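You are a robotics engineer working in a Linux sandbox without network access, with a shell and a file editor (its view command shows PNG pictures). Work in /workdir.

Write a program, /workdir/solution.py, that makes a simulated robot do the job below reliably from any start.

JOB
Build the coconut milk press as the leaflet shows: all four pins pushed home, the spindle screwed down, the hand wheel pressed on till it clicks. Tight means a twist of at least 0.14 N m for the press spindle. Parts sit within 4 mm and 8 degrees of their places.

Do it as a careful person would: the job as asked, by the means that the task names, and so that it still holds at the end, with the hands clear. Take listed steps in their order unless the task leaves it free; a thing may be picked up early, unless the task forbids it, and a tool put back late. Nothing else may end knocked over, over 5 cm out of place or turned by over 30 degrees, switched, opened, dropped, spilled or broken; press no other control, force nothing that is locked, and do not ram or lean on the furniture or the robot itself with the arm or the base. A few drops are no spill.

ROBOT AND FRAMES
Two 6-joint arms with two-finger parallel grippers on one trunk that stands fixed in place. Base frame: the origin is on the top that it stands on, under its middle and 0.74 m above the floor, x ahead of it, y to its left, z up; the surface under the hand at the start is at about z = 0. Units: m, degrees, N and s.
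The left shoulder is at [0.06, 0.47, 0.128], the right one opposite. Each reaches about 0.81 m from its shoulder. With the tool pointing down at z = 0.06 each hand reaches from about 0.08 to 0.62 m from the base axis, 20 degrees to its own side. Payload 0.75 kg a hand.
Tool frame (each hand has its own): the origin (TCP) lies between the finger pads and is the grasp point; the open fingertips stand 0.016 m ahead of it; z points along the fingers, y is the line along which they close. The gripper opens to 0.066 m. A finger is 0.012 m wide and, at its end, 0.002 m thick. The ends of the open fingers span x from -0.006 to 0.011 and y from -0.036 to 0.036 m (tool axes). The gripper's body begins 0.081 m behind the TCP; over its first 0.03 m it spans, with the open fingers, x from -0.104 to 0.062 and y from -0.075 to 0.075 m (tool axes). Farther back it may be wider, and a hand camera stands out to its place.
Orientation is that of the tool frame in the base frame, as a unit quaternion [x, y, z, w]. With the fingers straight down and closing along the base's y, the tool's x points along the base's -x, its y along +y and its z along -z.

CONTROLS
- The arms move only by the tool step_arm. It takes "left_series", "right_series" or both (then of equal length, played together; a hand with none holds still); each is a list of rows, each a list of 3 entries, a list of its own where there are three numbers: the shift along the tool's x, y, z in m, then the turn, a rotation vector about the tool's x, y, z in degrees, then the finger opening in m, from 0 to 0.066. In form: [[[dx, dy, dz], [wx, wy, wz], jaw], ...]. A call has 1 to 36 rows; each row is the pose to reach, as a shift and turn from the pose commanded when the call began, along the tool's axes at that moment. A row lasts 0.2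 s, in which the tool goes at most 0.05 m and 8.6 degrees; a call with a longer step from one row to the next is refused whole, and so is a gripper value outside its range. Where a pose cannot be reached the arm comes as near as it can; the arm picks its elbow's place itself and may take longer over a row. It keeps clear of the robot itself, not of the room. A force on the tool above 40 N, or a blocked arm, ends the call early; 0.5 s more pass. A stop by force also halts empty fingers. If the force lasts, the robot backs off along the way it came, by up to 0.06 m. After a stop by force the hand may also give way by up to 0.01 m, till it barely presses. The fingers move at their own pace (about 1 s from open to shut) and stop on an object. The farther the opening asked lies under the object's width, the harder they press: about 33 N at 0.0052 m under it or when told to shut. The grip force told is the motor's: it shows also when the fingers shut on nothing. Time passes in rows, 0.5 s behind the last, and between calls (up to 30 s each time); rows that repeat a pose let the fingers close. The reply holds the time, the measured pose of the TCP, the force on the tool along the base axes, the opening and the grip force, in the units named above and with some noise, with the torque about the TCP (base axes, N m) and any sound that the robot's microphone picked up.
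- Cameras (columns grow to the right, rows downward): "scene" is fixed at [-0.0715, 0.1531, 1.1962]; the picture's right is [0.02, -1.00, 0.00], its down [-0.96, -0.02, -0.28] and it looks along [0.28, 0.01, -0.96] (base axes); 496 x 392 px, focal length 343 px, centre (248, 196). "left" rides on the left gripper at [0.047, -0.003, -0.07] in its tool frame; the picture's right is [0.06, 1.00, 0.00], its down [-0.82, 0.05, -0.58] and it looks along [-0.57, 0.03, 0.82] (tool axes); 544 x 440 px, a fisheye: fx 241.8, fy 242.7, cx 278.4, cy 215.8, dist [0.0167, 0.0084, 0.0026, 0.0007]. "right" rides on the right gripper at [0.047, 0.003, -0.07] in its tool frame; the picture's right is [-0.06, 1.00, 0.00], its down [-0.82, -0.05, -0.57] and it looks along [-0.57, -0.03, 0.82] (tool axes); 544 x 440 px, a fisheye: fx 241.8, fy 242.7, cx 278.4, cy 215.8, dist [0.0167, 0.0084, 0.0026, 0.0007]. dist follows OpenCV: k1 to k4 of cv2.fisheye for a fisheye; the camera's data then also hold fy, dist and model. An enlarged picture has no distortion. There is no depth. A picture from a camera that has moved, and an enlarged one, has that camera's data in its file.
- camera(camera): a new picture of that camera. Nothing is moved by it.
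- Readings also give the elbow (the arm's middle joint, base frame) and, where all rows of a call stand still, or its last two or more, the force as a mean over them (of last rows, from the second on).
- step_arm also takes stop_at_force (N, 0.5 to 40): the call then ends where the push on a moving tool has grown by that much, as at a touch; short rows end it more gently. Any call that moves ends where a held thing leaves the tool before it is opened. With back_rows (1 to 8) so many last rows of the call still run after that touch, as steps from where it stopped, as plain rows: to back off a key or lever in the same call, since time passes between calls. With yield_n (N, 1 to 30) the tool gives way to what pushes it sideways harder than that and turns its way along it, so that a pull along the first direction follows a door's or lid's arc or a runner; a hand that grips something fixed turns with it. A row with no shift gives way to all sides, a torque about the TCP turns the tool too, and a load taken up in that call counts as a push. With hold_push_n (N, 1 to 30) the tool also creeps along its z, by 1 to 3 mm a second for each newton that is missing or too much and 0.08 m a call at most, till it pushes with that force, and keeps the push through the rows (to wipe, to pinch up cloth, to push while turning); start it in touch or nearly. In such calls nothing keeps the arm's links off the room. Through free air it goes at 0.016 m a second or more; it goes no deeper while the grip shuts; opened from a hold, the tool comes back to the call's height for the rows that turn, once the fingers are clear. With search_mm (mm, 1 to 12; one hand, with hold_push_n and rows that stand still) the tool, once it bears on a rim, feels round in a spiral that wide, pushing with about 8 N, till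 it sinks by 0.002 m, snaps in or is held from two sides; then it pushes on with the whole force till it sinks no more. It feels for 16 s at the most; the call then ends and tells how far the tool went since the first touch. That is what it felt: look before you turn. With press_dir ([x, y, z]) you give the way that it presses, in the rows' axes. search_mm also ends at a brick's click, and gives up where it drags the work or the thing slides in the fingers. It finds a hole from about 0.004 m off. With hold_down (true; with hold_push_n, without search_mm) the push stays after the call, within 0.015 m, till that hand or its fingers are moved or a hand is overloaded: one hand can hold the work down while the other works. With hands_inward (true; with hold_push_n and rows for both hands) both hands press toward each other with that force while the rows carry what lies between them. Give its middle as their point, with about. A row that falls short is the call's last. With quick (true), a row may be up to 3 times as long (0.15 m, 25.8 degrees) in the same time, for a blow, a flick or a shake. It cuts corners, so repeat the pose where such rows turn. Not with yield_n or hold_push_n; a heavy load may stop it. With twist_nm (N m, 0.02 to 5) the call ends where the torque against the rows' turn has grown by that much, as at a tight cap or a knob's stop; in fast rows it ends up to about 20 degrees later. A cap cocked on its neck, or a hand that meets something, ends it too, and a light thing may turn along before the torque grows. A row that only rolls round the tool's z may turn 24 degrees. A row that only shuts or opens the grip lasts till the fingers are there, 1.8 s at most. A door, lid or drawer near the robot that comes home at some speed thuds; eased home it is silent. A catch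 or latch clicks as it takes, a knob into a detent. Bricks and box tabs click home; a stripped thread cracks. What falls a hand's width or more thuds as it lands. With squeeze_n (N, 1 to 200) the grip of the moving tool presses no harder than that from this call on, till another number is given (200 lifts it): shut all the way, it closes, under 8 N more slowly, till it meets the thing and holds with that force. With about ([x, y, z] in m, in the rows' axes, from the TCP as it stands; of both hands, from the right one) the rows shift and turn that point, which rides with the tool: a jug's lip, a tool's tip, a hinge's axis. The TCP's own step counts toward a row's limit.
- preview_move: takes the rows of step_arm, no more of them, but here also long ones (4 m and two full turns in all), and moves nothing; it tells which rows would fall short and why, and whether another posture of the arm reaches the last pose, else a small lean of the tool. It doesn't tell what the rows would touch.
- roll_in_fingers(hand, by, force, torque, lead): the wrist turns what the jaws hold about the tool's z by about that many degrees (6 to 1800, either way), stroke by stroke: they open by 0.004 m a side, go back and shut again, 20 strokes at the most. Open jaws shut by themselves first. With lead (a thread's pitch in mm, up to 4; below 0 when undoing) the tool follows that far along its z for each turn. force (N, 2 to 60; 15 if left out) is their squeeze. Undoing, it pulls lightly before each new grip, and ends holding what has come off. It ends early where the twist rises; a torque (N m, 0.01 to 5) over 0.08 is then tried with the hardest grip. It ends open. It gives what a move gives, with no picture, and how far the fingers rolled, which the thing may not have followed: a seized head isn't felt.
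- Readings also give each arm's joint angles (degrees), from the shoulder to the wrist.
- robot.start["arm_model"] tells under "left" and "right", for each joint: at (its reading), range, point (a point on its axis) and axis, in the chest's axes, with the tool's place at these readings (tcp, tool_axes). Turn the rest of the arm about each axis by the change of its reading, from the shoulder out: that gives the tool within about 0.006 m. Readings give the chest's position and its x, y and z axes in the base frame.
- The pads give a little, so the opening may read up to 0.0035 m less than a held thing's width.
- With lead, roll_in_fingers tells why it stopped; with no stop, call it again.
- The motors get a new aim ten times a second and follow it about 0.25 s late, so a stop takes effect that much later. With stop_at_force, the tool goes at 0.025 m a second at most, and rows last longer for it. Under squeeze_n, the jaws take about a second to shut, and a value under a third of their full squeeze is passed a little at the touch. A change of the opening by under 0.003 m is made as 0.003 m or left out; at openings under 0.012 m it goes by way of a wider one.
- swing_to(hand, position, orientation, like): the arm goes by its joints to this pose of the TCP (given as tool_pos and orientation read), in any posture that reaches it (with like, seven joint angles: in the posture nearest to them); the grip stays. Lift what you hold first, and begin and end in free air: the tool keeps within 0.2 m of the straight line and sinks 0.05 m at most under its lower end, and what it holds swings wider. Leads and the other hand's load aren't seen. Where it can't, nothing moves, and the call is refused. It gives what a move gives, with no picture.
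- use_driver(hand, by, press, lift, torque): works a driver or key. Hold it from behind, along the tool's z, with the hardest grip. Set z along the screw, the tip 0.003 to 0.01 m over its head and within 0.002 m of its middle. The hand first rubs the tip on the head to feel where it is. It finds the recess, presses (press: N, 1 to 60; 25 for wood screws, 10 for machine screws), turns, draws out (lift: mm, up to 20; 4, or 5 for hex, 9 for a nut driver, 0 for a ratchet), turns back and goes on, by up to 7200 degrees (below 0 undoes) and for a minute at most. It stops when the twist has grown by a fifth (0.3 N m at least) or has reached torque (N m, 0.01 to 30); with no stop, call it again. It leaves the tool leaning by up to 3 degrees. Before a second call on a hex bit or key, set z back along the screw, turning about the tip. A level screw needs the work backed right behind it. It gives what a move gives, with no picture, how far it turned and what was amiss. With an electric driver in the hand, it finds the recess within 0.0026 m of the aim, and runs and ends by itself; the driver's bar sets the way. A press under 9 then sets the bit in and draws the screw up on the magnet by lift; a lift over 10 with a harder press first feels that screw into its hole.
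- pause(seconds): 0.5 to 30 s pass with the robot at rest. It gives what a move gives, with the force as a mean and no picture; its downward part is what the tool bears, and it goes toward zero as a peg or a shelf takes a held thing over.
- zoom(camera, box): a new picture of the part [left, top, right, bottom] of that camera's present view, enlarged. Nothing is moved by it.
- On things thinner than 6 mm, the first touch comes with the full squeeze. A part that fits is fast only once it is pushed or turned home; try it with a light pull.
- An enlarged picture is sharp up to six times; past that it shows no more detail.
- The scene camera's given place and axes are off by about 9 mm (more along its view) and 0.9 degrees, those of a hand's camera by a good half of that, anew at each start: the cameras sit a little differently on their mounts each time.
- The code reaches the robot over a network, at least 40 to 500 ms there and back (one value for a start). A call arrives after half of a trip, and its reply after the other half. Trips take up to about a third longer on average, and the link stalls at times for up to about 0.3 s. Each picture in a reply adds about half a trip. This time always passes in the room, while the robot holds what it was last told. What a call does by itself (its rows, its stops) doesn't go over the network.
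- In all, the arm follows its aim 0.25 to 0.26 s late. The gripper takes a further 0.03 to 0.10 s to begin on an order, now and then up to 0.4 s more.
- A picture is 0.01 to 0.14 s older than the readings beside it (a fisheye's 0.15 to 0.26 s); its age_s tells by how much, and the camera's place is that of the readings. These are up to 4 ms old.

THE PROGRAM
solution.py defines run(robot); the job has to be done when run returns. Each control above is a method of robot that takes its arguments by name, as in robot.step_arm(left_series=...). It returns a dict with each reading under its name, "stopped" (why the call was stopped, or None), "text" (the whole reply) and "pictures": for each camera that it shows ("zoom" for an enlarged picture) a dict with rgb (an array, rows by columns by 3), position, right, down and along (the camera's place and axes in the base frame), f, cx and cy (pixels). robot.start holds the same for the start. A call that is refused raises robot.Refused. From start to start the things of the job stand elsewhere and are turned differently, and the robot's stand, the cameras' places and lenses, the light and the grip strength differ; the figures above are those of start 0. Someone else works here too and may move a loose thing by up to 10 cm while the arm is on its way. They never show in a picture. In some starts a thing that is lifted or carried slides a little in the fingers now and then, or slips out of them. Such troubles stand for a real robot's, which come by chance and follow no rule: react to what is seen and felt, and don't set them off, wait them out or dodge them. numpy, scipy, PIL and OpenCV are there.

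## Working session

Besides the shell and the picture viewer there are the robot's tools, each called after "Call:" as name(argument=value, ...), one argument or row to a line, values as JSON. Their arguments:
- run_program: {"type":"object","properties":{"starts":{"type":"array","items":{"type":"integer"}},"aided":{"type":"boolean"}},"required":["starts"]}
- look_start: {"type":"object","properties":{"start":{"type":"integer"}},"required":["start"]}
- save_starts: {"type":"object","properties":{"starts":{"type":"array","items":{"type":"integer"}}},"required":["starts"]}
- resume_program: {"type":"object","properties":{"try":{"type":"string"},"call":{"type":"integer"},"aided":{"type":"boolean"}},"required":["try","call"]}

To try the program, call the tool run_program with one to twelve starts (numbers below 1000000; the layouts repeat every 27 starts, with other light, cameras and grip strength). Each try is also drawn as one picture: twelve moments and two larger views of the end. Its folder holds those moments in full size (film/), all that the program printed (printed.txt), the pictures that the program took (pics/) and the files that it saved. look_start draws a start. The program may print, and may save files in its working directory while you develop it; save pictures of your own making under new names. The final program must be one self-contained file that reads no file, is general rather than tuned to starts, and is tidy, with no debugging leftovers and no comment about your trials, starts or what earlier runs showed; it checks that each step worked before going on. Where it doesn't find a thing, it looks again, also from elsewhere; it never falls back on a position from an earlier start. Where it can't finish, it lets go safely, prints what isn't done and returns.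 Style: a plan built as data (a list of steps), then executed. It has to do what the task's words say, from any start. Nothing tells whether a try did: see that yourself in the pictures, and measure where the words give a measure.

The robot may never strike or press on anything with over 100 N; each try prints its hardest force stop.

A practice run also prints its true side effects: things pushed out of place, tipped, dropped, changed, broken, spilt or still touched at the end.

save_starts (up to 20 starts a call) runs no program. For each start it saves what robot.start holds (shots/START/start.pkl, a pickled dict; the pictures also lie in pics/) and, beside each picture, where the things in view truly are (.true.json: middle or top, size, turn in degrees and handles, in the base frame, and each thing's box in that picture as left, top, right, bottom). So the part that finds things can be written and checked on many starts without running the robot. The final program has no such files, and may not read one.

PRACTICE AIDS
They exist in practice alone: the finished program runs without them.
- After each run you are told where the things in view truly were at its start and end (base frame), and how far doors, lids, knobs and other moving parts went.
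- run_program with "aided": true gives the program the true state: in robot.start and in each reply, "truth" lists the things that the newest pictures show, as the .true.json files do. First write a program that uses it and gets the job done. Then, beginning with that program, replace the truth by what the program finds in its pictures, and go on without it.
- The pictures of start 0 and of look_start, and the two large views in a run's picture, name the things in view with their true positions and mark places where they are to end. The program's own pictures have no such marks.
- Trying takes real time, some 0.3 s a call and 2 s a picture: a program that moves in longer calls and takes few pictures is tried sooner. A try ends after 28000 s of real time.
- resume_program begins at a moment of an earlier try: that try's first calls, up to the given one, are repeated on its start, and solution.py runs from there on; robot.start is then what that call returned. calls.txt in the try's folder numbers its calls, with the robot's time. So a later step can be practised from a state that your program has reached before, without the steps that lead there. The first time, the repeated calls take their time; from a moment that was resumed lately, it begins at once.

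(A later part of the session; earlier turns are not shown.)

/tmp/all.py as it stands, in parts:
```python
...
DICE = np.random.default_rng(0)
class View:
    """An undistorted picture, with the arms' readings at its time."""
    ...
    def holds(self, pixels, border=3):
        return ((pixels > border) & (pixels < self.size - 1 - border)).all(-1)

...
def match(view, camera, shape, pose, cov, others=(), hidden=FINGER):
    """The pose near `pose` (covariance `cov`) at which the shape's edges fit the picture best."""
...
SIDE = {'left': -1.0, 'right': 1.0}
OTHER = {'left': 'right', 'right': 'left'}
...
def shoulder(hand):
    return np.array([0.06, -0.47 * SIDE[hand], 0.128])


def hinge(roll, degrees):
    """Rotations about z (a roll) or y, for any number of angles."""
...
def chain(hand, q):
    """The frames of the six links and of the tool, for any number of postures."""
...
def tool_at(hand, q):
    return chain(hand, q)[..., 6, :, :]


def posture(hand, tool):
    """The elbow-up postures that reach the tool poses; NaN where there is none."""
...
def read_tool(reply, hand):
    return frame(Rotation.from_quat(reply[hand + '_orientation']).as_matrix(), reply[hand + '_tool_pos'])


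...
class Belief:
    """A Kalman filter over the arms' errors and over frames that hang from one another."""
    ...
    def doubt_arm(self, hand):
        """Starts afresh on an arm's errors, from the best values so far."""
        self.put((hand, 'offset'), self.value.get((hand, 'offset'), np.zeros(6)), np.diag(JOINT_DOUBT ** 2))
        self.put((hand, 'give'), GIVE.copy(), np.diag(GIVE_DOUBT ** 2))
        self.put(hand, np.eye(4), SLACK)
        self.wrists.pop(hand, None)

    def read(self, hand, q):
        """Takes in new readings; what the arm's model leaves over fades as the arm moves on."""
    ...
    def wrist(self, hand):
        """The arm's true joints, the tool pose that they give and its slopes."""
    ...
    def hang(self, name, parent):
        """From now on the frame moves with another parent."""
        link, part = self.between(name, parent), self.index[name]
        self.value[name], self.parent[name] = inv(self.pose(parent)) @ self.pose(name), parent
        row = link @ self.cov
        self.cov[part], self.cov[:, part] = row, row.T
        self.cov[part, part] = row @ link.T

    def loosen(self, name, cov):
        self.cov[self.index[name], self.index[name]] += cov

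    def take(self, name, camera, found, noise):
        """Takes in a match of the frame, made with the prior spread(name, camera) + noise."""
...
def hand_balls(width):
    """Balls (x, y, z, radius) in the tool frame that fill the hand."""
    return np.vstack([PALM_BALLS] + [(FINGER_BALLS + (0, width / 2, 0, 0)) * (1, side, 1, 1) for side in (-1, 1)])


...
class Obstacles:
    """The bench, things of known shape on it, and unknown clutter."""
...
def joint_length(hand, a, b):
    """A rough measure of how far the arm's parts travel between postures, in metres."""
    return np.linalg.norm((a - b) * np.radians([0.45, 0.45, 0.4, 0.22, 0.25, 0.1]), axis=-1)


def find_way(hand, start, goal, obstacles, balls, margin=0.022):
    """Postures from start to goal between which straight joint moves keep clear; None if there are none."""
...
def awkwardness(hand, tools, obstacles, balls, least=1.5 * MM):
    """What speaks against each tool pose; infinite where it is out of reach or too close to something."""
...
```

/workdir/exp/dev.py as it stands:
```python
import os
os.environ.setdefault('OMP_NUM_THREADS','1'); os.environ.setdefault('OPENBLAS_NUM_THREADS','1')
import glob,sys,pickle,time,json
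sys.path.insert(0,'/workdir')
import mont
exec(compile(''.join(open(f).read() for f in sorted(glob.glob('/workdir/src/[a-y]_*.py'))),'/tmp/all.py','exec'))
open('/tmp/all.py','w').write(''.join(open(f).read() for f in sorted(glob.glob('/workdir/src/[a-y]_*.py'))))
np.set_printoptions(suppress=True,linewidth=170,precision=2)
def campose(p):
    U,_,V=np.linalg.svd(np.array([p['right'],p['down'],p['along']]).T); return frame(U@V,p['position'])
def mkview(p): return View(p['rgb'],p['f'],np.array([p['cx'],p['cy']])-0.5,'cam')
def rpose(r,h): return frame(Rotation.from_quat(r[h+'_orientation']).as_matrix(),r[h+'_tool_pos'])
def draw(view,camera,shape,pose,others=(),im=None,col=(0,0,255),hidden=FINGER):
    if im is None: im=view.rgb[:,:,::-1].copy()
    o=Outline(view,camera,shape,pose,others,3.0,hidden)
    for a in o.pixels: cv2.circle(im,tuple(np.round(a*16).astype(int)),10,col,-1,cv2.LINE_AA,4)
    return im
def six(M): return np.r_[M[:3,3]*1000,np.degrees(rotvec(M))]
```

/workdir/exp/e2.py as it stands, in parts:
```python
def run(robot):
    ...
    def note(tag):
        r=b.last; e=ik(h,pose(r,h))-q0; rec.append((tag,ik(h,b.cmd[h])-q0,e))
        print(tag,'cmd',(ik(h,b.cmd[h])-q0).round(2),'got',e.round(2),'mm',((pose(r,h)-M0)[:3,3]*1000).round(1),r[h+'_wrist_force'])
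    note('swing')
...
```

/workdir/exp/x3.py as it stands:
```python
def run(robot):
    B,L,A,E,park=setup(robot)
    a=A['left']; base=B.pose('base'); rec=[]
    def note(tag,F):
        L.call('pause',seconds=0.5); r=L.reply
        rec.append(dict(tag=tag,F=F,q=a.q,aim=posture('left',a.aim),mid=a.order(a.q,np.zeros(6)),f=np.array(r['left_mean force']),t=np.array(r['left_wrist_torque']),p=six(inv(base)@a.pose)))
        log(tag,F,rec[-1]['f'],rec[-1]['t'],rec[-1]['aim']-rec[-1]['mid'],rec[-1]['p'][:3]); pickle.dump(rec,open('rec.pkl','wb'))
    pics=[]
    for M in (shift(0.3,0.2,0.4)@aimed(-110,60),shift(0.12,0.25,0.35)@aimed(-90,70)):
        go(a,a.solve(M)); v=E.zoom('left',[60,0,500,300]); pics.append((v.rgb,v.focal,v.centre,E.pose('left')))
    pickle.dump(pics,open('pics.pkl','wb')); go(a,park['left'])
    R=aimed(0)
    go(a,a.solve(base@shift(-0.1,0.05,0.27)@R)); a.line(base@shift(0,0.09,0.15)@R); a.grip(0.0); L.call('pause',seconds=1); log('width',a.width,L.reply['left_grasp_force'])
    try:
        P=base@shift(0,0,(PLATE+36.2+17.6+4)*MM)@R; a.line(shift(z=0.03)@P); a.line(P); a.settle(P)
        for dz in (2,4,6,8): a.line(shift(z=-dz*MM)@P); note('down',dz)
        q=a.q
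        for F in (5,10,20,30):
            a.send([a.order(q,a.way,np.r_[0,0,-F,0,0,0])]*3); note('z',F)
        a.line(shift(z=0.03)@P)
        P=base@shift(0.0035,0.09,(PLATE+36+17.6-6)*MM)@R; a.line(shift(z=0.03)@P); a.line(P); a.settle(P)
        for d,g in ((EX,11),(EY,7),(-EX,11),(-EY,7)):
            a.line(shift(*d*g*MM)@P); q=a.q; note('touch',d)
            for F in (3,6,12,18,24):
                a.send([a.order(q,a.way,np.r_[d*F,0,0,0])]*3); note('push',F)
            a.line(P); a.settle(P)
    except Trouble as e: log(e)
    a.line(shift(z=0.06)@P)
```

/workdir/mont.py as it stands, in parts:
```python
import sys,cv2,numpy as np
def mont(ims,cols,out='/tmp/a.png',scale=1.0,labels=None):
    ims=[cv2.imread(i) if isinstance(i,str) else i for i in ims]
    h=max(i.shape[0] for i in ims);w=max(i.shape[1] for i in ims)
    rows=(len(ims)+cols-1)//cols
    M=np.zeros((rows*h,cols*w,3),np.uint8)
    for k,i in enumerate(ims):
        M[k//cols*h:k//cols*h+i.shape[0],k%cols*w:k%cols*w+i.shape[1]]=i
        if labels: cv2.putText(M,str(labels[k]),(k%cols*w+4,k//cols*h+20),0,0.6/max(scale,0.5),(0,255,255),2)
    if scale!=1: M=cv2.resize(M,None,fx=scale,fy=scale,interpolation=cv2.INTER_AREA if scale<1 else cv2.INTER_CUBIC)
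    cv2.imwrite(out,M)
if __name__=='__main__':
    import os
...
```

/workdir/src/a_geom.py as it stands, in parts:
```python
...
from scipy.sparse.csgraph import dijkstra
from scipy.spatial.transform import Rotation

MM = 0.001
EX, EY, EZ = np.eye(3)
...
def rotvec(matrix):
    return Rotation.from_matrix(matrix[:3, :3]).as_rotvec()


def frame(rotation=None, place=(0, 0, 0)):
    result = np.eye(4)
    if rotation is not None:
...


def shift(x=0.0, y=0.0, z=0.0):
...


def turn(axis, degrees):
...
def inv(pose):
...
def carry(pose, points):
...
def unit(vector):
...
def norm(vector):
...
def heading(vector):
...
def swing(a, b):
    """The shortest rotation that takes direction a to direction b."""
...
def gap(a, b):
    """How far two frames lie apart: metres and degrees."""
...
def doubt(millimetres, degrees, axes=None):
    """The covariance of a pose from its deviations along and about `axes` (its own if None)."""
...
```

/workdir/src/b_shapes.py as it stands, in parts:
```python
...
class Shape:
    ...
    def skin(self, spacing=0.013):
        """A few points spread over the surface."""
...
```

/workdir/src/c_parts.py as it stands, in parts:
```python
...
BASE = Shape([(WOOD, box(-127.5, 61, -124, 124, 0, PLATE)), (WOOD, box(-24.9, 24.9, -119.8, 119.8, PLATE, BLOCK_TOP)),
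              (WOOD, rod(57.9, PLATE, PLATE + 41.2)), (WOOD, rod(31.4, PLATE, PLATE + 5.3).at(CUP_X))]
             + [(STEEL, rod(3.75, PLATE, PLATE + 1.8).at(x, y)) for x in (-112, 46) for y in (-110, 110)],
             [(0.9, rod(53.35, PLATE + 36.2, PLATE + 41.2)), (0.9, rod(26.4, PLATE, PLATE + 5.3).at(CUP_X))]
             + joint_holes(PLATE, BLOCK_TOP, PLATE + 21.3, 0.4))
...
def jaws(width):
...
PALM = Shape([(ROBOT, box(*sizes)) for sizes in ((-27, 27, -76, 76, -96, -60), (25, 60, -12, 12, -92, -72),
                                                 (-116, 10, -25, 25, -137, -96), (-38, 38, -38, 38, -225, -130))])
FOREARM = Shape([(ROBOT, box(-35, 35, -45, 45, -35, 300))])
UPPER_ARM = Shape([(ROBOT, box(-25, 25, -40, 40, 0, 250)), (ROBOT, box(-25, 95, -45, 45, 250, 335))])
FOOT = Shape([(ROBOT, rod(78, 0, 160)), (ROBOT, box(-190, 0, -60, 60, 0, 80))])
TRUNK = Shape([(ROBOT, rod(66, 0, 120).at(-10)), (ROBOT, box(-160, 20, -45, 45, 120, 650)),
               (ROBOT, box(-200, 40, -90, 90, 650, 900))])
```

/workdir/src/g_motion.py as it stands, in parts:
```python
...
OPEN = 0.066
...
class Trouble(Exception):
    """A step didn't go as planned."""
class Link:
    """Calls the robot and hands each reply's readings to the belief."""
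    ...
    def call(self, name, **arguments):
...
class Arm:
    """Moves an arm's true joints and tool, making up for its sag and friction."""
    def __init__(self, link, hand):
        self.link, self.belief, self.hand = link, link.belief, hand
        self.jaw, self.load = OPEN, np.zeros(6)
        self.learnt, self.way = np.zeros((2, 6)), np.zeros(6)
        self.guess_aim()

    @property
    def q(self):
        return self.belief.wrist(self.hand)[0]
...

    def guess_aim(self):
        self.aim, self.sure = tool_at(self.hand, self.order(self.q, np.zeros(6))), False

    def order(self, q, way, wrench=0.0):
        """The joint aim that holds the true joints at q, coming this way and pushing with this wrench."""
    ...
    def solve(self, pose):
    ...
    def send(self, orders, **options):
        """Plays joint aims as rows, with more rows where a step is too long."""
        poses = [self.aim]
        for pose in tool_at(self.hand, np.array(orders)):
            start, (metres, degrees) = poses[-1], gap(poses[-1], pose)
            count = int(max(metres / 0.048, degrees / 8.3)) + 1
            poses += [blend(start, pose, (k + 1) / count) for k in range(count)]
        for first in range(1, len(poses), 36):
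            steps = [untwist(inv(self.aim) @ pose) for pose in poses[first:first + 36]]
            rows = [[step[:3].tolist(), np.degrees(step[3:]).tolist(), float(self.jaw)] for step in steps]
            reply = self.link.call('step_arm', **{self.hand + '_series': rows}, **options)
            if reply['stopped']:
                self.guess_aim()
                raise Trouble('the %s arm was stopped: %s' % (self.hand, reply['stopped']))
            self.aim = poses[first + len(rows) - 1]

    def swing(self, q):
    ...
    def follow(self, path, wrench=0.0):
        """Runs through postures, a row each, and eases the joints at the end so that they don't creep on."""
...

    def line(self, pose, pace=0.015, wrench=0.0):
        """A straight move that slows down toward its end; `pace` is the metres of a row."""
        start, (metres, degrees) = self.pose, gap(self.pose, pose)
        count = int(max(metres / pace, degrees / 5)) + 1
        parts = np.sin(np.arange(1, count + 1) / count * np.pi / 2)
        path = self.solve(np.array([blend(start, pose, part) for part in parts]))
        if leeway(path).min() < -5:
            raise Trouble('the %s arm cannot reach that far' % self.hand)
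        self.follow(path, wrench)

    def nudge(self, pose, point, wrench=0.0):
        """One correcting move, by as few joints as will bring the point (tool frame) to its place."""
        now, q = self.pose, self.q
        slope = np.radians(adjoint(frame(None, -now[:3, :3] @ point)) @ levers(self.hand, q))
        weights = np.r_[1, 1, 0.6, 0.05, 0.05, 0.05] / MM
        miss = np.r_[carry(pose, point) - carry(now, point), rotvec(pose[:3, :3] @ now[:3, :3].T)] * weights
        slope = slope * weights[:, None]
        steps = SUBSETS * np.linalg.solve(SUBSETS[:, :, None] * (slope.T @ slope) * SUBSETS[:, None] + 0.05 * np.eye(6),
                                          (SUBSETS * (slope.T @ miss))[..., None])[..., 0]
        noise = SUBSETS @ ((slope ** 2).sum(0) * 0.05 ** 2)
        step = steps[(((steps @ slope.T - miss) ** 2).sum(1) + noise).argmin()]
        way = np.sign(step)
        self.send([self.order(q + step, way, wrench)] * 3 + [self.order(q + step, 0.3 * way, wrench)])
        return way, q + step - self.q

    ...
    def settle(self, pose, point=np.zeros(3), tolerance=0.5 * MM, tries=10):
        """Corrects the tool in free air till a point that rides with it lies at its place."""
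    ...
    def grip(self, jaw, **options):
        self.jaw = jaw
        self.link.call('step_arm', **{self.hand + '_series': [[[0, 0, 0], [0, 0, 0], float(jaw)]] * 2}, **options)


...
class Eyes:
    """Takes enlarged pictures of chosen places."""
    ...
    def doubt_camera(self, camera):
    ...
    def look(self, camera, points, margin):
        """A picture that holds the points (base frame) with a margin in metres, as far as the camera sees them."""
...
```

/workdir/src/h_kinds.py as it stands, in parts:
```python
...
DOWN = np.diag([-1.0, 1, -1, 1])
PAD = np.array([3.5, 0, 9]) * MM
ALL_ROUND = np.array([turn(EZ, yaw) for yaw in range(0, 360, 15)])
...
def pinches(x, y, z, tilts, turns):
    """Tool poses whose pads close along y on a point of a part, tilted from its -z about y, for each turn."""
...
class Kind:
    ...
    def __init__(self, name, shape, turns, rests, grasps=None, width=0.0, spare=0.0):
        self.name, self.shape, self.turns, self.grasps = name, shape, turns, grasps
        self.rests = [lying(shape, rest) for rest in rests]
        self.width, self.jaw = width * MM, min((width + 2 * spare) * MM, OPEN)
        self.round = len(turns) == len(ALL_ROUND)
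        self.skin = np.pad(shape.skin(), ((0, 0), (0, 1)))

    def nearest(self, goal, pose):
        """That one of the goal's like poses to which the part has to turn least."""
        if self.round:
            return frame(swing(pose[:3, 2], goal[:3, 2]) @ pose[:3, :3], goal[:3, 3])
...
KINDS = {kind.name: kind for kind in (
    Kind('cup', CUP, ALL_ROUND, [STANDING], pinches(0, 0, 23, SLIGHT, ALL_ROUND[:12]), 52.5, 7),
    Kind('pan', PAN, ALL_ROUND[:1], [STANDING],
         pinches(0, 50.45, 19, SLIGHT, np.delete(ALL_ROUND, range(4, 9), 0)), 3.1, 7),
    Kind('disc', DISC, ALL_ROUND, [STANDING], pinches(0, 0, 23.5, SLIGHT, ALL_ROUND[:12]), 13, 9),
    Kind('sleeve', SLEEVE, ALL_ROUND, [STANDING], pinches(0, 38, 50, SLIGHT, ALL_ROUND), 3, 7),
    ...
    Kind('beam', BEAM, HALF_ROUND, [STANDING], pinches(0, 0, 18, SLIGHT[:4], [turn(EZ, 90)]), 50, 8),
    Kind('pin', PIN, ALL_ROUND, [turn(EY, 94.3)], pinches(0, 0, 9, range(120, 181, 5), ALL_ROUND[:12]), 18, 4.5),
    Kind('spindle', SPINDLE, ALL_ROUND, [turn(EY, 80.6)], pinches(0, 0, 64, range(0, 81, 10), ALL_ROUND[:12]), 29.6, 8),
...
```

```bash
cd /workdir && python3 - <<'E'
s=open('src/h_kinds.py').read()
s=s.replace("[turn(EY, 94.3)], pinches(0, 0, 9, range(120, 181, 5), ALL_ROUND[:12])","[turn(EY, 95.7)], pinches(0, 0, 9, (90, 105, *range(120, 146, 4)), ALL_ROUND[:12])")
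open('src/h_kinds.py','w').write(s)
s=open('src/g_motion.py').read()
s=s.replace('''        self.guess_aim()

    @property
    def q''','''        self.aim, self.sure = tool_at(hand, self.order(self.q, self.way)), False

    @property
    def q''')
s=s.replace('''    def guess_aim(self):
        self.aim, self.sure = tool_at(self.hand, self.order(self.q, np.zeros(6))), False

''','')
s=s.replace('''            reply = self.link.call('step_arm', **{self.hand + '_series': rows}, **options)
            if reply['stopped']:
                self.guess_aim()
                raise Trouble('the %s arm was stopped: %s' % (self.hand, reply['stopped']))
            self.aim = poses[first + len(rows) - 1]
''','''            self.play(rows, **options)
            self.aim = poses[first + len(rows) - 1]

    def play(self, rows, **options):
        reply = self.link.call('step_arm', **{self.hand + '_series': rows}, **options)
        if reply['stopped']:
            self.aim, self.sure = read_tool(reply, self.hand), False
            raise Trouble('the %s arm was stopped: %s' % (self.hand, reply['stopped']))
''')
s=s.replace('''        self.link.call('step_arm', **{self.hand + '_series': [[[0, 0, 0], [0, 0, 0], float(jaw)]] * 2}, **options)
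''','''        self.play([[[0, 0, 0], [0, 0, 0], float(jaw)]] * 3, **options)

    def relax(self):
        """Lets the joints rest where they are, pressing on nothing."""
        self.send([self.order(self.q, np.zeros(6))] * 2)
''')
s=s.replace('''    def line(self, pose''','''    def travel(self, way):
        """Straight joint moves from one posture to the next, each eased in and out."""
        path = []
        for start, end in zip(way, way[1:]):
            count = int(max(joint_length(self.hand, start, end) / 0.026, np.abs(end - start).max() / 5.5)) + 2
            path += [start + (end - start) * (1 - np.cos(np.pi * (k + 1) / count)) / 2 for k in range(count)]
        self.follow(np.array(path))

    def line(self, pose''')
open('src/g_motion.py','w').write(s)
E
cat > src/j_bench.py <<'E'


# ---------------------------------------------------------------- the bench and what is on it

MATCH_NOISE = doubt(0.15, 0.05)


def tool_turned(yaw, tilt=0.0, roll=0.0):
    return turn(EZ, yaw) @ turn(EY, -tilt) @ DOWN @ turn(EZ, roll)


class Bench:
    """Knows where the things and the arms are, looks at them, and moves the arms between them."""

    def __init__(self, robot):
        self.belief = Belief()
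        for hand in SIDE:
            self.belief.doubt_arm(hand)
        self.link = Link(robot, self.belief)
        self.arms = {hand: Arm(self.link, hand) for hand in SIDE}
        self.eyes = Eyes(self.link)
        self.things, self.clutter, self.floor = {}, None, 0.0
        self.pose = self.belief.pose

    def note(self, name, kind, pose, cov):
        self.things[name] = kind
        self.belief.put(name, pose, cov)

    def forget(self, name):
        self.things.pop(name, None)

    def held(self, hand):
        return [name for name in self.things if self.belief.parent[name] == hand]

    def corners(self, name):
        return carry(self.pose(name), self.things[name].shape.corners)

    def bodies(self, but=()):
        return [(kind.shape, self.pose(name)) for name, kind in self.things.items() if name not in but]

    def arm_bodies(self, hand, width):
        frames = chain(hand, self.belief.wrist(hand)[0])
        return [(jaws(width), self.pose(hand)), (PALM, frames[6]), (FOREARM, frames[2]), (UPPER_ARM, frames[1])]

    def robot_bodies(self, view):
        bodies = [(TRUNK, np.eye(4))] + [(FOOT, frame(None, shoulder(hand) * (1, 1, 0))) for hand in SIDE]
        for hand in SIDE:
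            bodies += self.arm_bodies(hand, view.widths[hand])[:1 if hand == view.camera else 4]
        return bodies

    def obstacles(self, hand, but=(), other_arm=True):
        bodies = self.bodies(list(but) + self.held(hand)) + [(TRUNK, np.eye(4))]
        if other_arm:
            bodies += self.arm_bodies(OTHER[hand], OPEN)
        return Obstacles(bodies + [(FOOT, frame(None, shoulder(h) * (1, 1, 0) - 0.02 * EZ)) for h in SIDE], self.clutter, self.floor)

    def balls(self, hand):
        """The hand and what it holds."""
        held = [np.c_[carry(self.belief.value[name], self.things[name].skin[:, :3]), self.things[name].skin[:, 3]]
                for name in self.held(hand)]
        return np.vstack([hand_balls(max(self.arms[hand].jaw, self.arms[hand].width))] + held)

    # ---- looking

    def observe(self, view, name, least=0.5):
        """Matches a thing in a picture and, if it fits, takes that in. Tells how well it fits."""
        camera = view.camera, 'camera'
        if name in SIDE:
            shape, others, hidden = jaws(view.widths[name]), [], ROBOT
        else:
            shape, others, hidden = self.things[name].shape, self.bodies([name]) + self.robot_bodies(view), FINGER
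        found = match(view, self.pose(camera), shape, self.pose(name), self.belief.spread(name, camera) + MATCH_NOISE,
                      others, hidden)
        good = found.quality >= least and found.surprise < 6
        seen(self, view, name, shape, others, hidden, found, good)  # dev
        if good:
            self.belief.take(name, camera, found, MATCH_NOISE)
        return good

    def picture(self, camera, name):
        spread = self.belief.spread(name, (camera, 'camera'))
        margin = 0.006 + 2.5 * np.sqrt(np.trace(spread[:3, :3]))
        return self.eyes.look(camera, self.corners(name), margin)

    def inspect(self, camera, name):
        view = self.picture(camera, name)
        return view is not None and self.observe(view, name)

    # ---- going about

    def go(self, hand, goal, but=(), margin=0.022):
        """Takes the arm to a posture by a way that keeps clear of everything."""
        arm = self.arms[hand]
        if not arm.sure:
            arm.swing(arm.q)
        way = find_way(hand, arm.q, goal, self.obstacles(hand, but), self.balls(hand), margin)
        if way is None:
            raise Trouble('the %s arm finds no clear way' % hand)
        log('go', hand, len(way), goal.round())  # dev
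        arm.travel(way)

    def parking(self, hand):
        yaw = -90 * SIDE[hand]
        return posture(hand, frame(None, shoulder(hand) * (1, 1, 0)) @ turn(EZ, yaw) @ shift(0.24, 0, 0.3) @ DOWN)

    def park(self, hand):
        if np.abs(self.arms[hand].q - self.parking(hand)).max() > 6:
            self.go(hand, self.parking(hand))

    def viewpoints(self, hand, point, nearest, farthest, count=1500):
        """Postures with room round them from which the hand's camera sees the point clear of the fingers."""
        yaw = heading(point - shoulder(hand))
        turns = (hinge(True, yaw + DICE.uniform(-60, 60, count)) @ hinge(False, -DICE.uniform(-15, 60, count)) @ DOWN
                 @ hinge(True, DICE.normal(0, 70, count)))
        cameras = turns @ self.belief.value[hand, 'camera']
        sight = unit(cameras[:, :3, 2] - DICE.uniform(0.25, 0.5, (count, 1)) * cameras[:, :3, 1])
        turns[:, :3, 3] = point - DICE.uniform(nearest, farthest, (count, 1)) * sight - cameras[:, :3, 3]
        cost = awkwardness(hand, turns, self.obstacles(hand, other_arm=False), self.balls(hand), 0.025)
        keep = np.isfinite(cost) & (sight[:, 2] < -0.5)
        return posture(hand, turns[keep]), cost[keep]

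    # ---- learning the arms' and cameras' errors

    def calibrate(self):
        """Each hand looks at its fingers and, from several postures, at the base."""
        views = [(self.picture('scene', 'base'), 'base')]
        self.observe(*views[0])
        for hand in SIDE:
            tips = carry(self.pose(hand), [(0, y, z) for y in (-0.045, 0.045) for z in (-0.015, 0.02)])
            views.append((self.eyes.look(hand, tips, 0.01), hand))
            self.observe(*views[-1])
            postures, cost = self.viewpoints(hand, carry(self.pose('base'), BASE.middle), 0.27, 0.42)
            postures = postures[np.argsort(cost)[:max(len(cost) * 2 // 3, 12)]]
            used, good = [], 0
            while good < 6:
                if len(used) >= min(len(postures), 12):
                    raise Trouble('the %s hand does not see the base well' % hand)
                apart = np.linalg.norm((postures[:, None] - np.array(used + [postures[0]])) * (2, 2, 2, 1, 1, 0.5), axis=2)
                used.append(postures[apart.min(1).argmax()])
                self.go(hand, used[-1])
                view = self.picture(hand, 'base')
                if view is not None and self.observe(view, 'base'):
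                    views.append((view, 'base'))
                    good += 1
            self.park(hand)
        for hand in SIDE:
            self.belief.doubt_arm(hand)
        for camera in self.eyes.given:
            self.eyes.doubt_camera(camera)
        base = self.pose('base')
        self.belief.put('base', shift(*base[:2, 3]) @ turn(EZ, heading(base[:3, 0])), FIXED_DOUBT)
        for view, name in views:
            for hand in SIDE:
                self.belief.read(hand, view.readings[hand])
            self.observe(view, name)
        self.link.note(self.link.reply)


FIXED_DOUBT = doubt(np.array([20, 20, 0.3]), np.array([0.03, 0.03, 2]))
E
cat > src/k_fit.py <<'E'


# ---------------------------------------------------------------- taking a part and putting it in its place

def moved(pose, vector):
    return frame(None, vector) @ pose


class Seat:
    """A place for a part: `pose` in the frame of `host`; the part goes in along `way` for `depth` mm."""

    def __init__(self, host, pose, depth, way=-EZ, lead=0.0, among=(), force=4.0, short=0.0):
        self.host, self.offset, self.depth, self.heading, self.lead = host, pose, depth * MM, np.array(way), lead * MM
        self.among, self.force, self.short = [host, *among], force, short * MM

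    def pose(self, bench):
        return bench.pose(self.host) @ self.offset

    def way(self, bench):
        return bench.pose(self.host)[:3, :3] @ self.heading


class Hop:
    def __init__(self, hand, grasp, seat, like, cost):
        self.hand, self.grasp, self.seat, self.like, self.cost = hand, grasp, seat, like, cost


def own_doubt(kind, millimetres, degrees):
    """A doubt in the part's own axes that leaves a round part's turn about its axis alone."""
    return doubt(millimetres, np.array([degrees, degrees, 0.01 if kind.round else degrees]))


def standoffs(kind, grasps):
    """How far behind each grasp the hand has to be to be clear of the part."""
    backs = np.array([0.035, 0.05, 0.065, 0.08, 0.1])
    poses = grasps[:, None] @ np.array([shift(z=-back) for back in backs])
    room = Obstacles([(kind.shape, np.eye(4))], floor=-1.0).room(poses, hand_balls(kind.jaw))
    return backs[np.minimum((room < 0.012).sum(1), len(backs) - 1)]


class Fitter:
    def __init__(self, bench):
        self.bench, self.belief = bench, bench.belief

    # ---- choosing grasps

    def grasp_costs(self, hand, name, poses, grasps, rise, but=()):
        """The cost of each grasp (columns) of the part at each of the poses (rows)."""
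        kind = self.bench.things[name]
        obstacles, balls = self.bench.obstacles(hand, [name, *but], False), hand_balls(kind.jaw)
        tools = poses[:, None] @ grasps
        cost = awkwardness(hand, tools, obstacles, balls)
        i, j = np.nonzero(np.isfinite(cost))
        if len(i):
            behind = tools[i, j].copy()
            behind[:, :3, 3] -= behind[:, :3, 2] * standoffs(kind, grasps)[j, None]
            for there in (behind, (behind + tools[i, j]) / 2, frame(None, rise) @ tools[i, j]):
                cost[i, j] += 0.2 * awkwardness(hand, there, obstacles, balls)
        return cost

    def free_spots(self, name):
        """Resting poses of the part on free parts of the bench."""
        kind, obstacles = self.bench.things[name], self.bench.obstacles('left', [name], False)
        obstacles.floor = -1.0
        rest = min(kind.rests, key=lambda rest: abs(abs(rest[2, 2]) - abs(self.bench.pose(name)[2, 2])))
        yaws = [0] if kind.round and abs(rest[2, 2]) > 0.9 else range(0, 360, 45)
        poses = np.array([shift(x, y) @ turn(EZ, yaw) @ rest for x in np.arange(0.1, 0.5, 0.03)
                          for y in np.arange(-0.25, 0.6, 0.03) for yaw in yaws])
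        room = obstacles.room(poses, kind.skin)
        poses = poses[room > 0.015]
        middle = np.abs(poses[:, 1, 3] - (self.bench.pose(name)[1, 3] + 0.1) / 4) + 0.5 * np.abs(poses[:, 0, 3] - 0.25)
        return poses[np.argsort(middle + DICE.uniform(0, 0.15, len(poses)))[:90]]

    def next_hop(self, name, seat, hands=tuple(SIDE)):
        """The first move of the easiest way into the seat, directly or by a free spot on the bench."""
        kind, bench = self.bench.things[name], self.bench
        likes = seat.pose(bench) @ kind.turns
        starts, ends, hops = {}, {}, []
        for hand in SIDE:
            starts[hand] = self.grasp_costs(hand, name, bench.pose(name)[None], kind.grasps, self.way_out(name))[0]
            into = self.grasp_costs(hand, name, likes[:1] if kind.round else likes, kind.grasps,
                                    -seat.way(bench) * (seat.depth + 0.025), seat.among[1:])
            if kind.round:
                into = np.array([into[0, kind.turned[k]] for k in range(len(likes))])
            ends[hand] = 1.5 * into + (0 if hand in hands else np.inf)
            total = starts[hand] + ends[hand]
            like, grasp = np.unravel_index(total.argmin(), total.shape)
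            hops.append(Hop(hand, kind.grasps[grasp], seat, kind.turns[like], total[like, grasp]))
        if min(hop.cost for hop in hops) > 4.0:
            spots = self.free_spots(name)
            onward = np.full(len(spots), np.inf)
            for hand in SIDE:
                best = ends[hand].min(0)
                useful = [i for i in np.argsort(best)[:120] if np.isfinite(best[i])]
                if useful and len(spots):
                    costs = self.grasp_costs(hand, name, spots, kind.grasps[useful], 0.04 * EZ) + best[useful]
                    onward = np.minimum(onward, costs.min(1))
            for hand in SIDE:
                useful = [i for i in np.argsort(starts[hand])[:80] if np.isfinite(starts[hand][i])]
                if useful and len(spots):
                    total = (self.grasp_costs(hand, name, spots, kind.grasps[useful], 0.04 * EZ) + starts[hand][useful]
                             + onward[:, None] + 1.5)
                    spot, grasp = np.unravel_index(total.argmin(), total.shape)
                    hops.append(Hop(hand, kind.grasps[useful[grasp]], Seat(None, spots[spot], 3), np.eye(4), total[spot, grasp]))
        hop = min(hops, key=lambda hop: hop.cost)
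        log('hops', name, [(h.hand, h.seat.host, round(h.cost, 1)) for h in hops])  # dev
        if not np.isfinite(hop.cost):
            raise Trouble('no grasp brings the %s to its place' % name)
        return hop

    def way_out(self, name):
        return 0.045 * EZ

    # ---- taking

    def pick(self, name, hop):
        bench, hand = self.bench, hop.hand
        arm, kind = bench.arms[hand], bench.things[name]
        back = shift(z=-standoffs(kind, hop.grasp[None])[0])
        bench.park(OTHER[hand])
        arm.jaw = OPEN
        bench.go(hand, arm.solve(bench.pose(name) @ hop.grasp @ back))
        if not bench.inspect(hand, name):
            raise Trouble('the %s is not where it was' % name)
        arm.jaw = kind.jaw
        arm.line(bench.pose(name) @ hop.grasp @ back)
        arm.line(bench.pose(name) @ hop.grasp @ shift(z=-0.024))
        bench.inspect(hand, name)
        grasp = bench.pose(name) @ hop.grasp
        arm.settle(grasp @ shift(z=-0.022), PAD, 1.0 * MM, 3)
        arm.line(grasp, 0.008)
        arm.settle(grasp, PAD, 0.8 * MM, 3)
        log('at grasp', six(inv(grasp) @ arm.pose))  # dev
        arm.grip(0.0)
        log('gripped', arm.width, bench.link.reply[hand + '_grasp_force'])  # dev
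        self.belief.hang(name, hand)
        self.belief.loosen(name, own_doubt(kind, 1.2, 2.0))
        arm.line(moved(arm.pose, self.way_out(name)), 0.01)
        if not bench.inspect(hand, name):
            raise Trouble('the %s did not come along' % name)
        log('in hand', six(hop.grasp @ self.belief.value[name]), arm.width)  # dev

    # ---- putting

    def seated_tool(self, name, hop):
        """The tool's pose when the part, as it is held now, is in its seat."""
        kind, held = self.bench.things[name], self.belief.value[name]
        goal = hop.seat.pose(self.bench) @ hop.like
        if kind.round:
            goal = kind.nearest(goal, goal @ hop.grasp @ held)
        return goal @ inv(held)

    def look_in_hand(self, name, hand, millimetres=0.5, degrees=0.7):
        self.belief.loosen(name, own_doubt(self.bench.things[name], millimetres, degrees))
        if not self.bench.inspect(hand, name):
            self.belief.loosen(name, own_doubt(self.bench.things[name], 4, 6))
            if not self.bench.inspect(hand, name):
                raise Trouble('the %s is no longer in the hand' % name)

    def put(self, name, hop):
        bench, hand, seat = self.bench, hop.hand, hop.seat
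        arm, kind, way = bench.arms[hand], bench.things[name], seat.way(bench)
        bench.go(hand, arm.solve(moved(self.seated_tool(name, hop), -way * (seat.depth + 0.025))))
        self.look_in_hand(name, hand)
        if seat.host:
            bench.inspect(hand, seat.host)
        for attempt in range(3):
            arm.line(moved(self.seated_tool(name, hop), -way * (seat.depth + 0.004)), 0.008)
            self.look_in_hand(name, hand, 0.2, 0.3)
            if self.insert(name, hop):
                break
        else:
            raise Trouble('the %s does not go in' % name)
        self.let_go(name, hand)

    def insert(self, name, hop):
        arm, seat = self.bench.arms[hop.hand], hop.seat
        goal, way = self.seated_tool(name, hop), seat.way(self.bench)
        lead = carry(inv(goal) @ seat.pose(self.bench), seat.lead * EZ)

        def left():
            return (carry(goal, lead) - carry(arm.pose, lead)) @ way

        n = arm.settle(moved(goal, -way * (seat.depth + 0.003)), lead, 0.45 * MM)
        log('hover', n, (carry(arm.pose, lead) - carry(goal, lead)) / MM)  # dev
        stuck = 0
        while left() > seat.short + 0.7 * MM and stuck < 4:
            before = left()
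            step = min(0.005 if before > seat.depth - 0.004 else 0.012, before - seat.short + 0.0015)
            if stuck:
                arm.stir(moved(goal, -way * (before - 0.001)), way, (0.5 + 0.8 * stuck) * MM, seat.force * (0.6 + 0.4 * stuck))
            else:
                arm.line(moved(goal, -way * (before - step)), 0.004)
            stuck = stuck + 1 if before - left() < 0.3 * step else 0
            log('  in', stuck, (carry(arm.pose, lead) - carry(goal, lead)) / MM, self.bench.link.reply[hop.hand + '_wrist_force'])  # dev
            if stuck > 1 and left() < seat.short + 0.002:
                break
        return left() < seat.short + 0.002

    def let_go(self, name, hand):
        arm, kind = self.bench.arms[hand], self.bench.things[name]
        arm.relax()
        back = standoffs(kind, inv(self.belief.value[name])[None])[0]
        self.belief.hang(name, None)
        self.belief.loosen(name, own_doubt(kind, 1.0, 1.5))
        arm.grip(kind.jaw)
        arm.line(arm.pose @ shift(z=-back), 0.012)

    def fit(self, name, seat):
        """Brings the part into the seat."""
        for attempt in range(3):
            hop = self.next_hop(name, seat)
            self.pick(name, hop)
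            self.put(name, hop)
            self.bench.arms[hop.hand].grip(OPEN)
            self.bench.inspect(hop.hand, name)
            log('placed', name, six(inv(hop.seat.pose(self.bench)) @ self.bench.things[name].nearest(hop.seat.pose(self.bench), self.bench.pose(name))), six(inv(hop.seat.pose(self.bench) @ hop.like) @ self.bench.pose(name)))  # dev
            if hop.seat is seat:
                return
E
python3 - <<'E'
s=open('/workdir/src/h_kinds.py').read()
s=s.replace('''        self.skin = np.pad(shape.skin(), ((0, 0), (0, 1)))
''','''        self.skin = np.pad(shape.skin(), ((0, 0), (0, 1)))
        if self.round:
            flat = grasps.reshape(len(grasps), -1) * np.tile([1, 1, 1, 30], 4)
            self.turned = [cKDTree(flat).query((spin @ grasps).reshape(flat.shape) * np.tile([1, 1, 1, 30], 4))[1] for spin in turns]
''')
open('/workdir/src/h_kinds.py','w').write(s)
s=open('/workdir/src/a_geom.py').read()
s=s.replace("from scipy.spatial.transform","from scipy.spatial import cKDTree\nfrom scipy.spatial.transform")
open('/workdir/src/a_geom.py','w').write(s)
s=open('/workdir/src/g_motion.py').read()
s=s.replace('''    def nudge(''','''    def stir(self, pose, way, radius, force):
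        """Presses along `way` while the tool goes once round a small circle about the pose."""
        u = unit(np.cross(way, (0.3, 0.9, 0.2)))
        rounds = [radius * (u * np.cos(a) + np.cross(way, u) * np.sin(a)) for a in np.radians(np.arange(0, 400, 36))]
        self.follow(self.solve(np.array([frame(None, off) @ pose for off in rounds + [np.zeros(3)]])), np.r_[way * force, 0, 0, 0])

    def nudge(''')
open('/workdir/src/g_motion.py','w').write(s)
E
cat > exp/devlog.py <<'E'


import pickle, os, time
np.set_printoptions(suppress=True,linewidth=170,precision=1)
def six(M): return np.r_[M[:3,3]*1000,np.degrees(rotvec(M))].round(1)
LOGF=[None]; CALLS=[0]; SEEN=[]
def log(*a):
    if LOGF[0] is None: LOGF[0]=open('log.txt','w')
    LOGF[0].write('%d '%CALLS[0]+' '.join(map(str,a))+'\n'); LOGF[0].flush()
def seen(bench,view,name,shape,others,hidden,m,good):
    cam=bench.pose((view.camera,'camera')); k=len(SEEN); SEEN.append(0)
    log('   see#%d'%k,view.camera,name,'q%.2f w%d s%.1f'%(m.quality,m.weight,m.surprise),six(inv(bench.pose(name))@m.pose),'' if good else 'BAD')
    with open('seen.pkl','ab') as f:
        pickle.dump(dict(k=k,name=name,camera=view.camera,jpg=cv2.imencode('.jpg',view.rgb,[1,96])[1],f=view.focal,c=view.centre,cam=cam,prior=bench.pose(name),cov=bench.belief.spread(name,(view.camera,'camera')),found=m.pose,q=m.quality,widths=view.widths,
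            things={n:(kd.name,bench.pose(n)) for n,kd in bench.things.items()},tools={h:bench.pose(h) for h in SIDE},joints={h:bench.belief.wrist(h)[0] for h in SIDE}),f)
class Counted:
    def __init__(s,robot): s.r=robot; s.start=robot.start; s.Refused=robot.Refused; s.truth=None
    def __getattr__(s,n):
        def f(**k):
            CALLS[0]+=1; r=getattr(s.r,n)(**k)
            if r.get('truth'): s.truth=r['truth']
            snd=[l for l in r.get('text','').split('\n') if any(w in l for w in('sound','heard','click','thud','crack'))]
            if snd: log('SOUND',snd)
            return r
        return f
TRUE={'steel cup':('cup',0),'spouted drip pan':('pan',90),'drain disc':('disc',0),'perforated sleeve':('sleeve',0),'wooden plunger':('plunger',0),'pine upright':('upright',-90),'cross beam':('beam',90),'cross pin':('pin',90),'press spindle':('spindle',90),'hand wheel':('wheel',30),'upright holder':('holder',90),'pin rest':('rest',90)}
def true_poses(things):
    out=[]
    for t in things:
        if t['name'] not in TRUE: continue
        k,dy=TRUE[t['name']]; K=KINDS[k]; P=shift(*t['centre'][:2])@turn(EZ,t['yaw']+dy)
        if k=='pin': P=P@shift(-0.038,0,0.014)@turn(EY,90)
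        elif k=='upright' and t['tilt']>45: P=P@turn(EZ,180)@K.rests[1 if t['foot_top_z'][1]<0.028 else 2]
        else: P=P@K.rests[0]
        out.append((k,P))
    return out
E
cat > exp/show.py <<'E'
exec(open('/workdir/exp/dev.py').read())
def load(run):
    out=[]
    with open(glob.glob(f'/workdir/runs/{run}*')[0]+'/seen.pkl','rb') as f:
        while True:
            try: out.append(pickle.load(f))
            except EOFError: return out
def scene_of(e):
    v=View(cv2.imdecode(e['jpg'],1),e['f'],e['c'],e['camera'])
    others=[(KINDS[k].shape,P) for n,(k,P) in e['things'].items() if n!=e['name']]+[(jaws(e['widths'][h]),e['tools'][h]) for h in SIDE if h!=e['name']]
    shape=jaws(e['widths'][e['name']]) if e['name'] in SIDE else KINDS[e['things'][e['name']][0]].shape
    return v,shape,others
if __name__=='__main__':
    S=load(sys.argv[1]); ims=[]; ks=[int(k) for k in sys.argv[3:]]
    for k in ks:
        e=S[k]; v,shape,others=scene_of(e); hid=ROBOT if e['name'] in SIDE else FINGER
        im=draw(v,e['cam'],shape,e['prior'],others,col=(255,200,0),hidden=hid) if gap(e['prior'],e['found'])[0]>0.002 else None
        ims.append(draw(v,e['cam'],shape,e['found'],others,im,hidden=hid))
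    mont.mont(ims,min(len(ims),3 if len(ims)<7 else 4),scale=float(sys.argv[2]),labels=['%d %s %.2f'%(k,S[k]['name'],S[k]['q']) for k in ks])
E
cat > /tmp/t.py <<'E'
exec(open('/workdir/exp/dev.py').read()); exec(open('/workdir/exp/devlog.py').read())
ims=[]
for S in (0,15):
    st=pickle.load(open(f'shots/{S}/start.pkl','rb')); T=json.load(open(f'shots/{S}/pics/000_scene.true.json'))['things']
    p=st['pictures']['scene']; v=View(cv2.resize(p['rgb'],None,fx=3,fy=3,interpolation=cv2.INTER_CUBIC),p['f']*3,np.array([p['cx'],p['cy']])*3-.5,''); im=None
    for k,P in true_poses(T): im=draw(v,campose(p),KINDS[k].shape,P,(),im)
    ims.append(im[250:900,150:1100])
mont.mont(ims,2)
E
python3 /tmp/t.py
```

```text
(no output)
```

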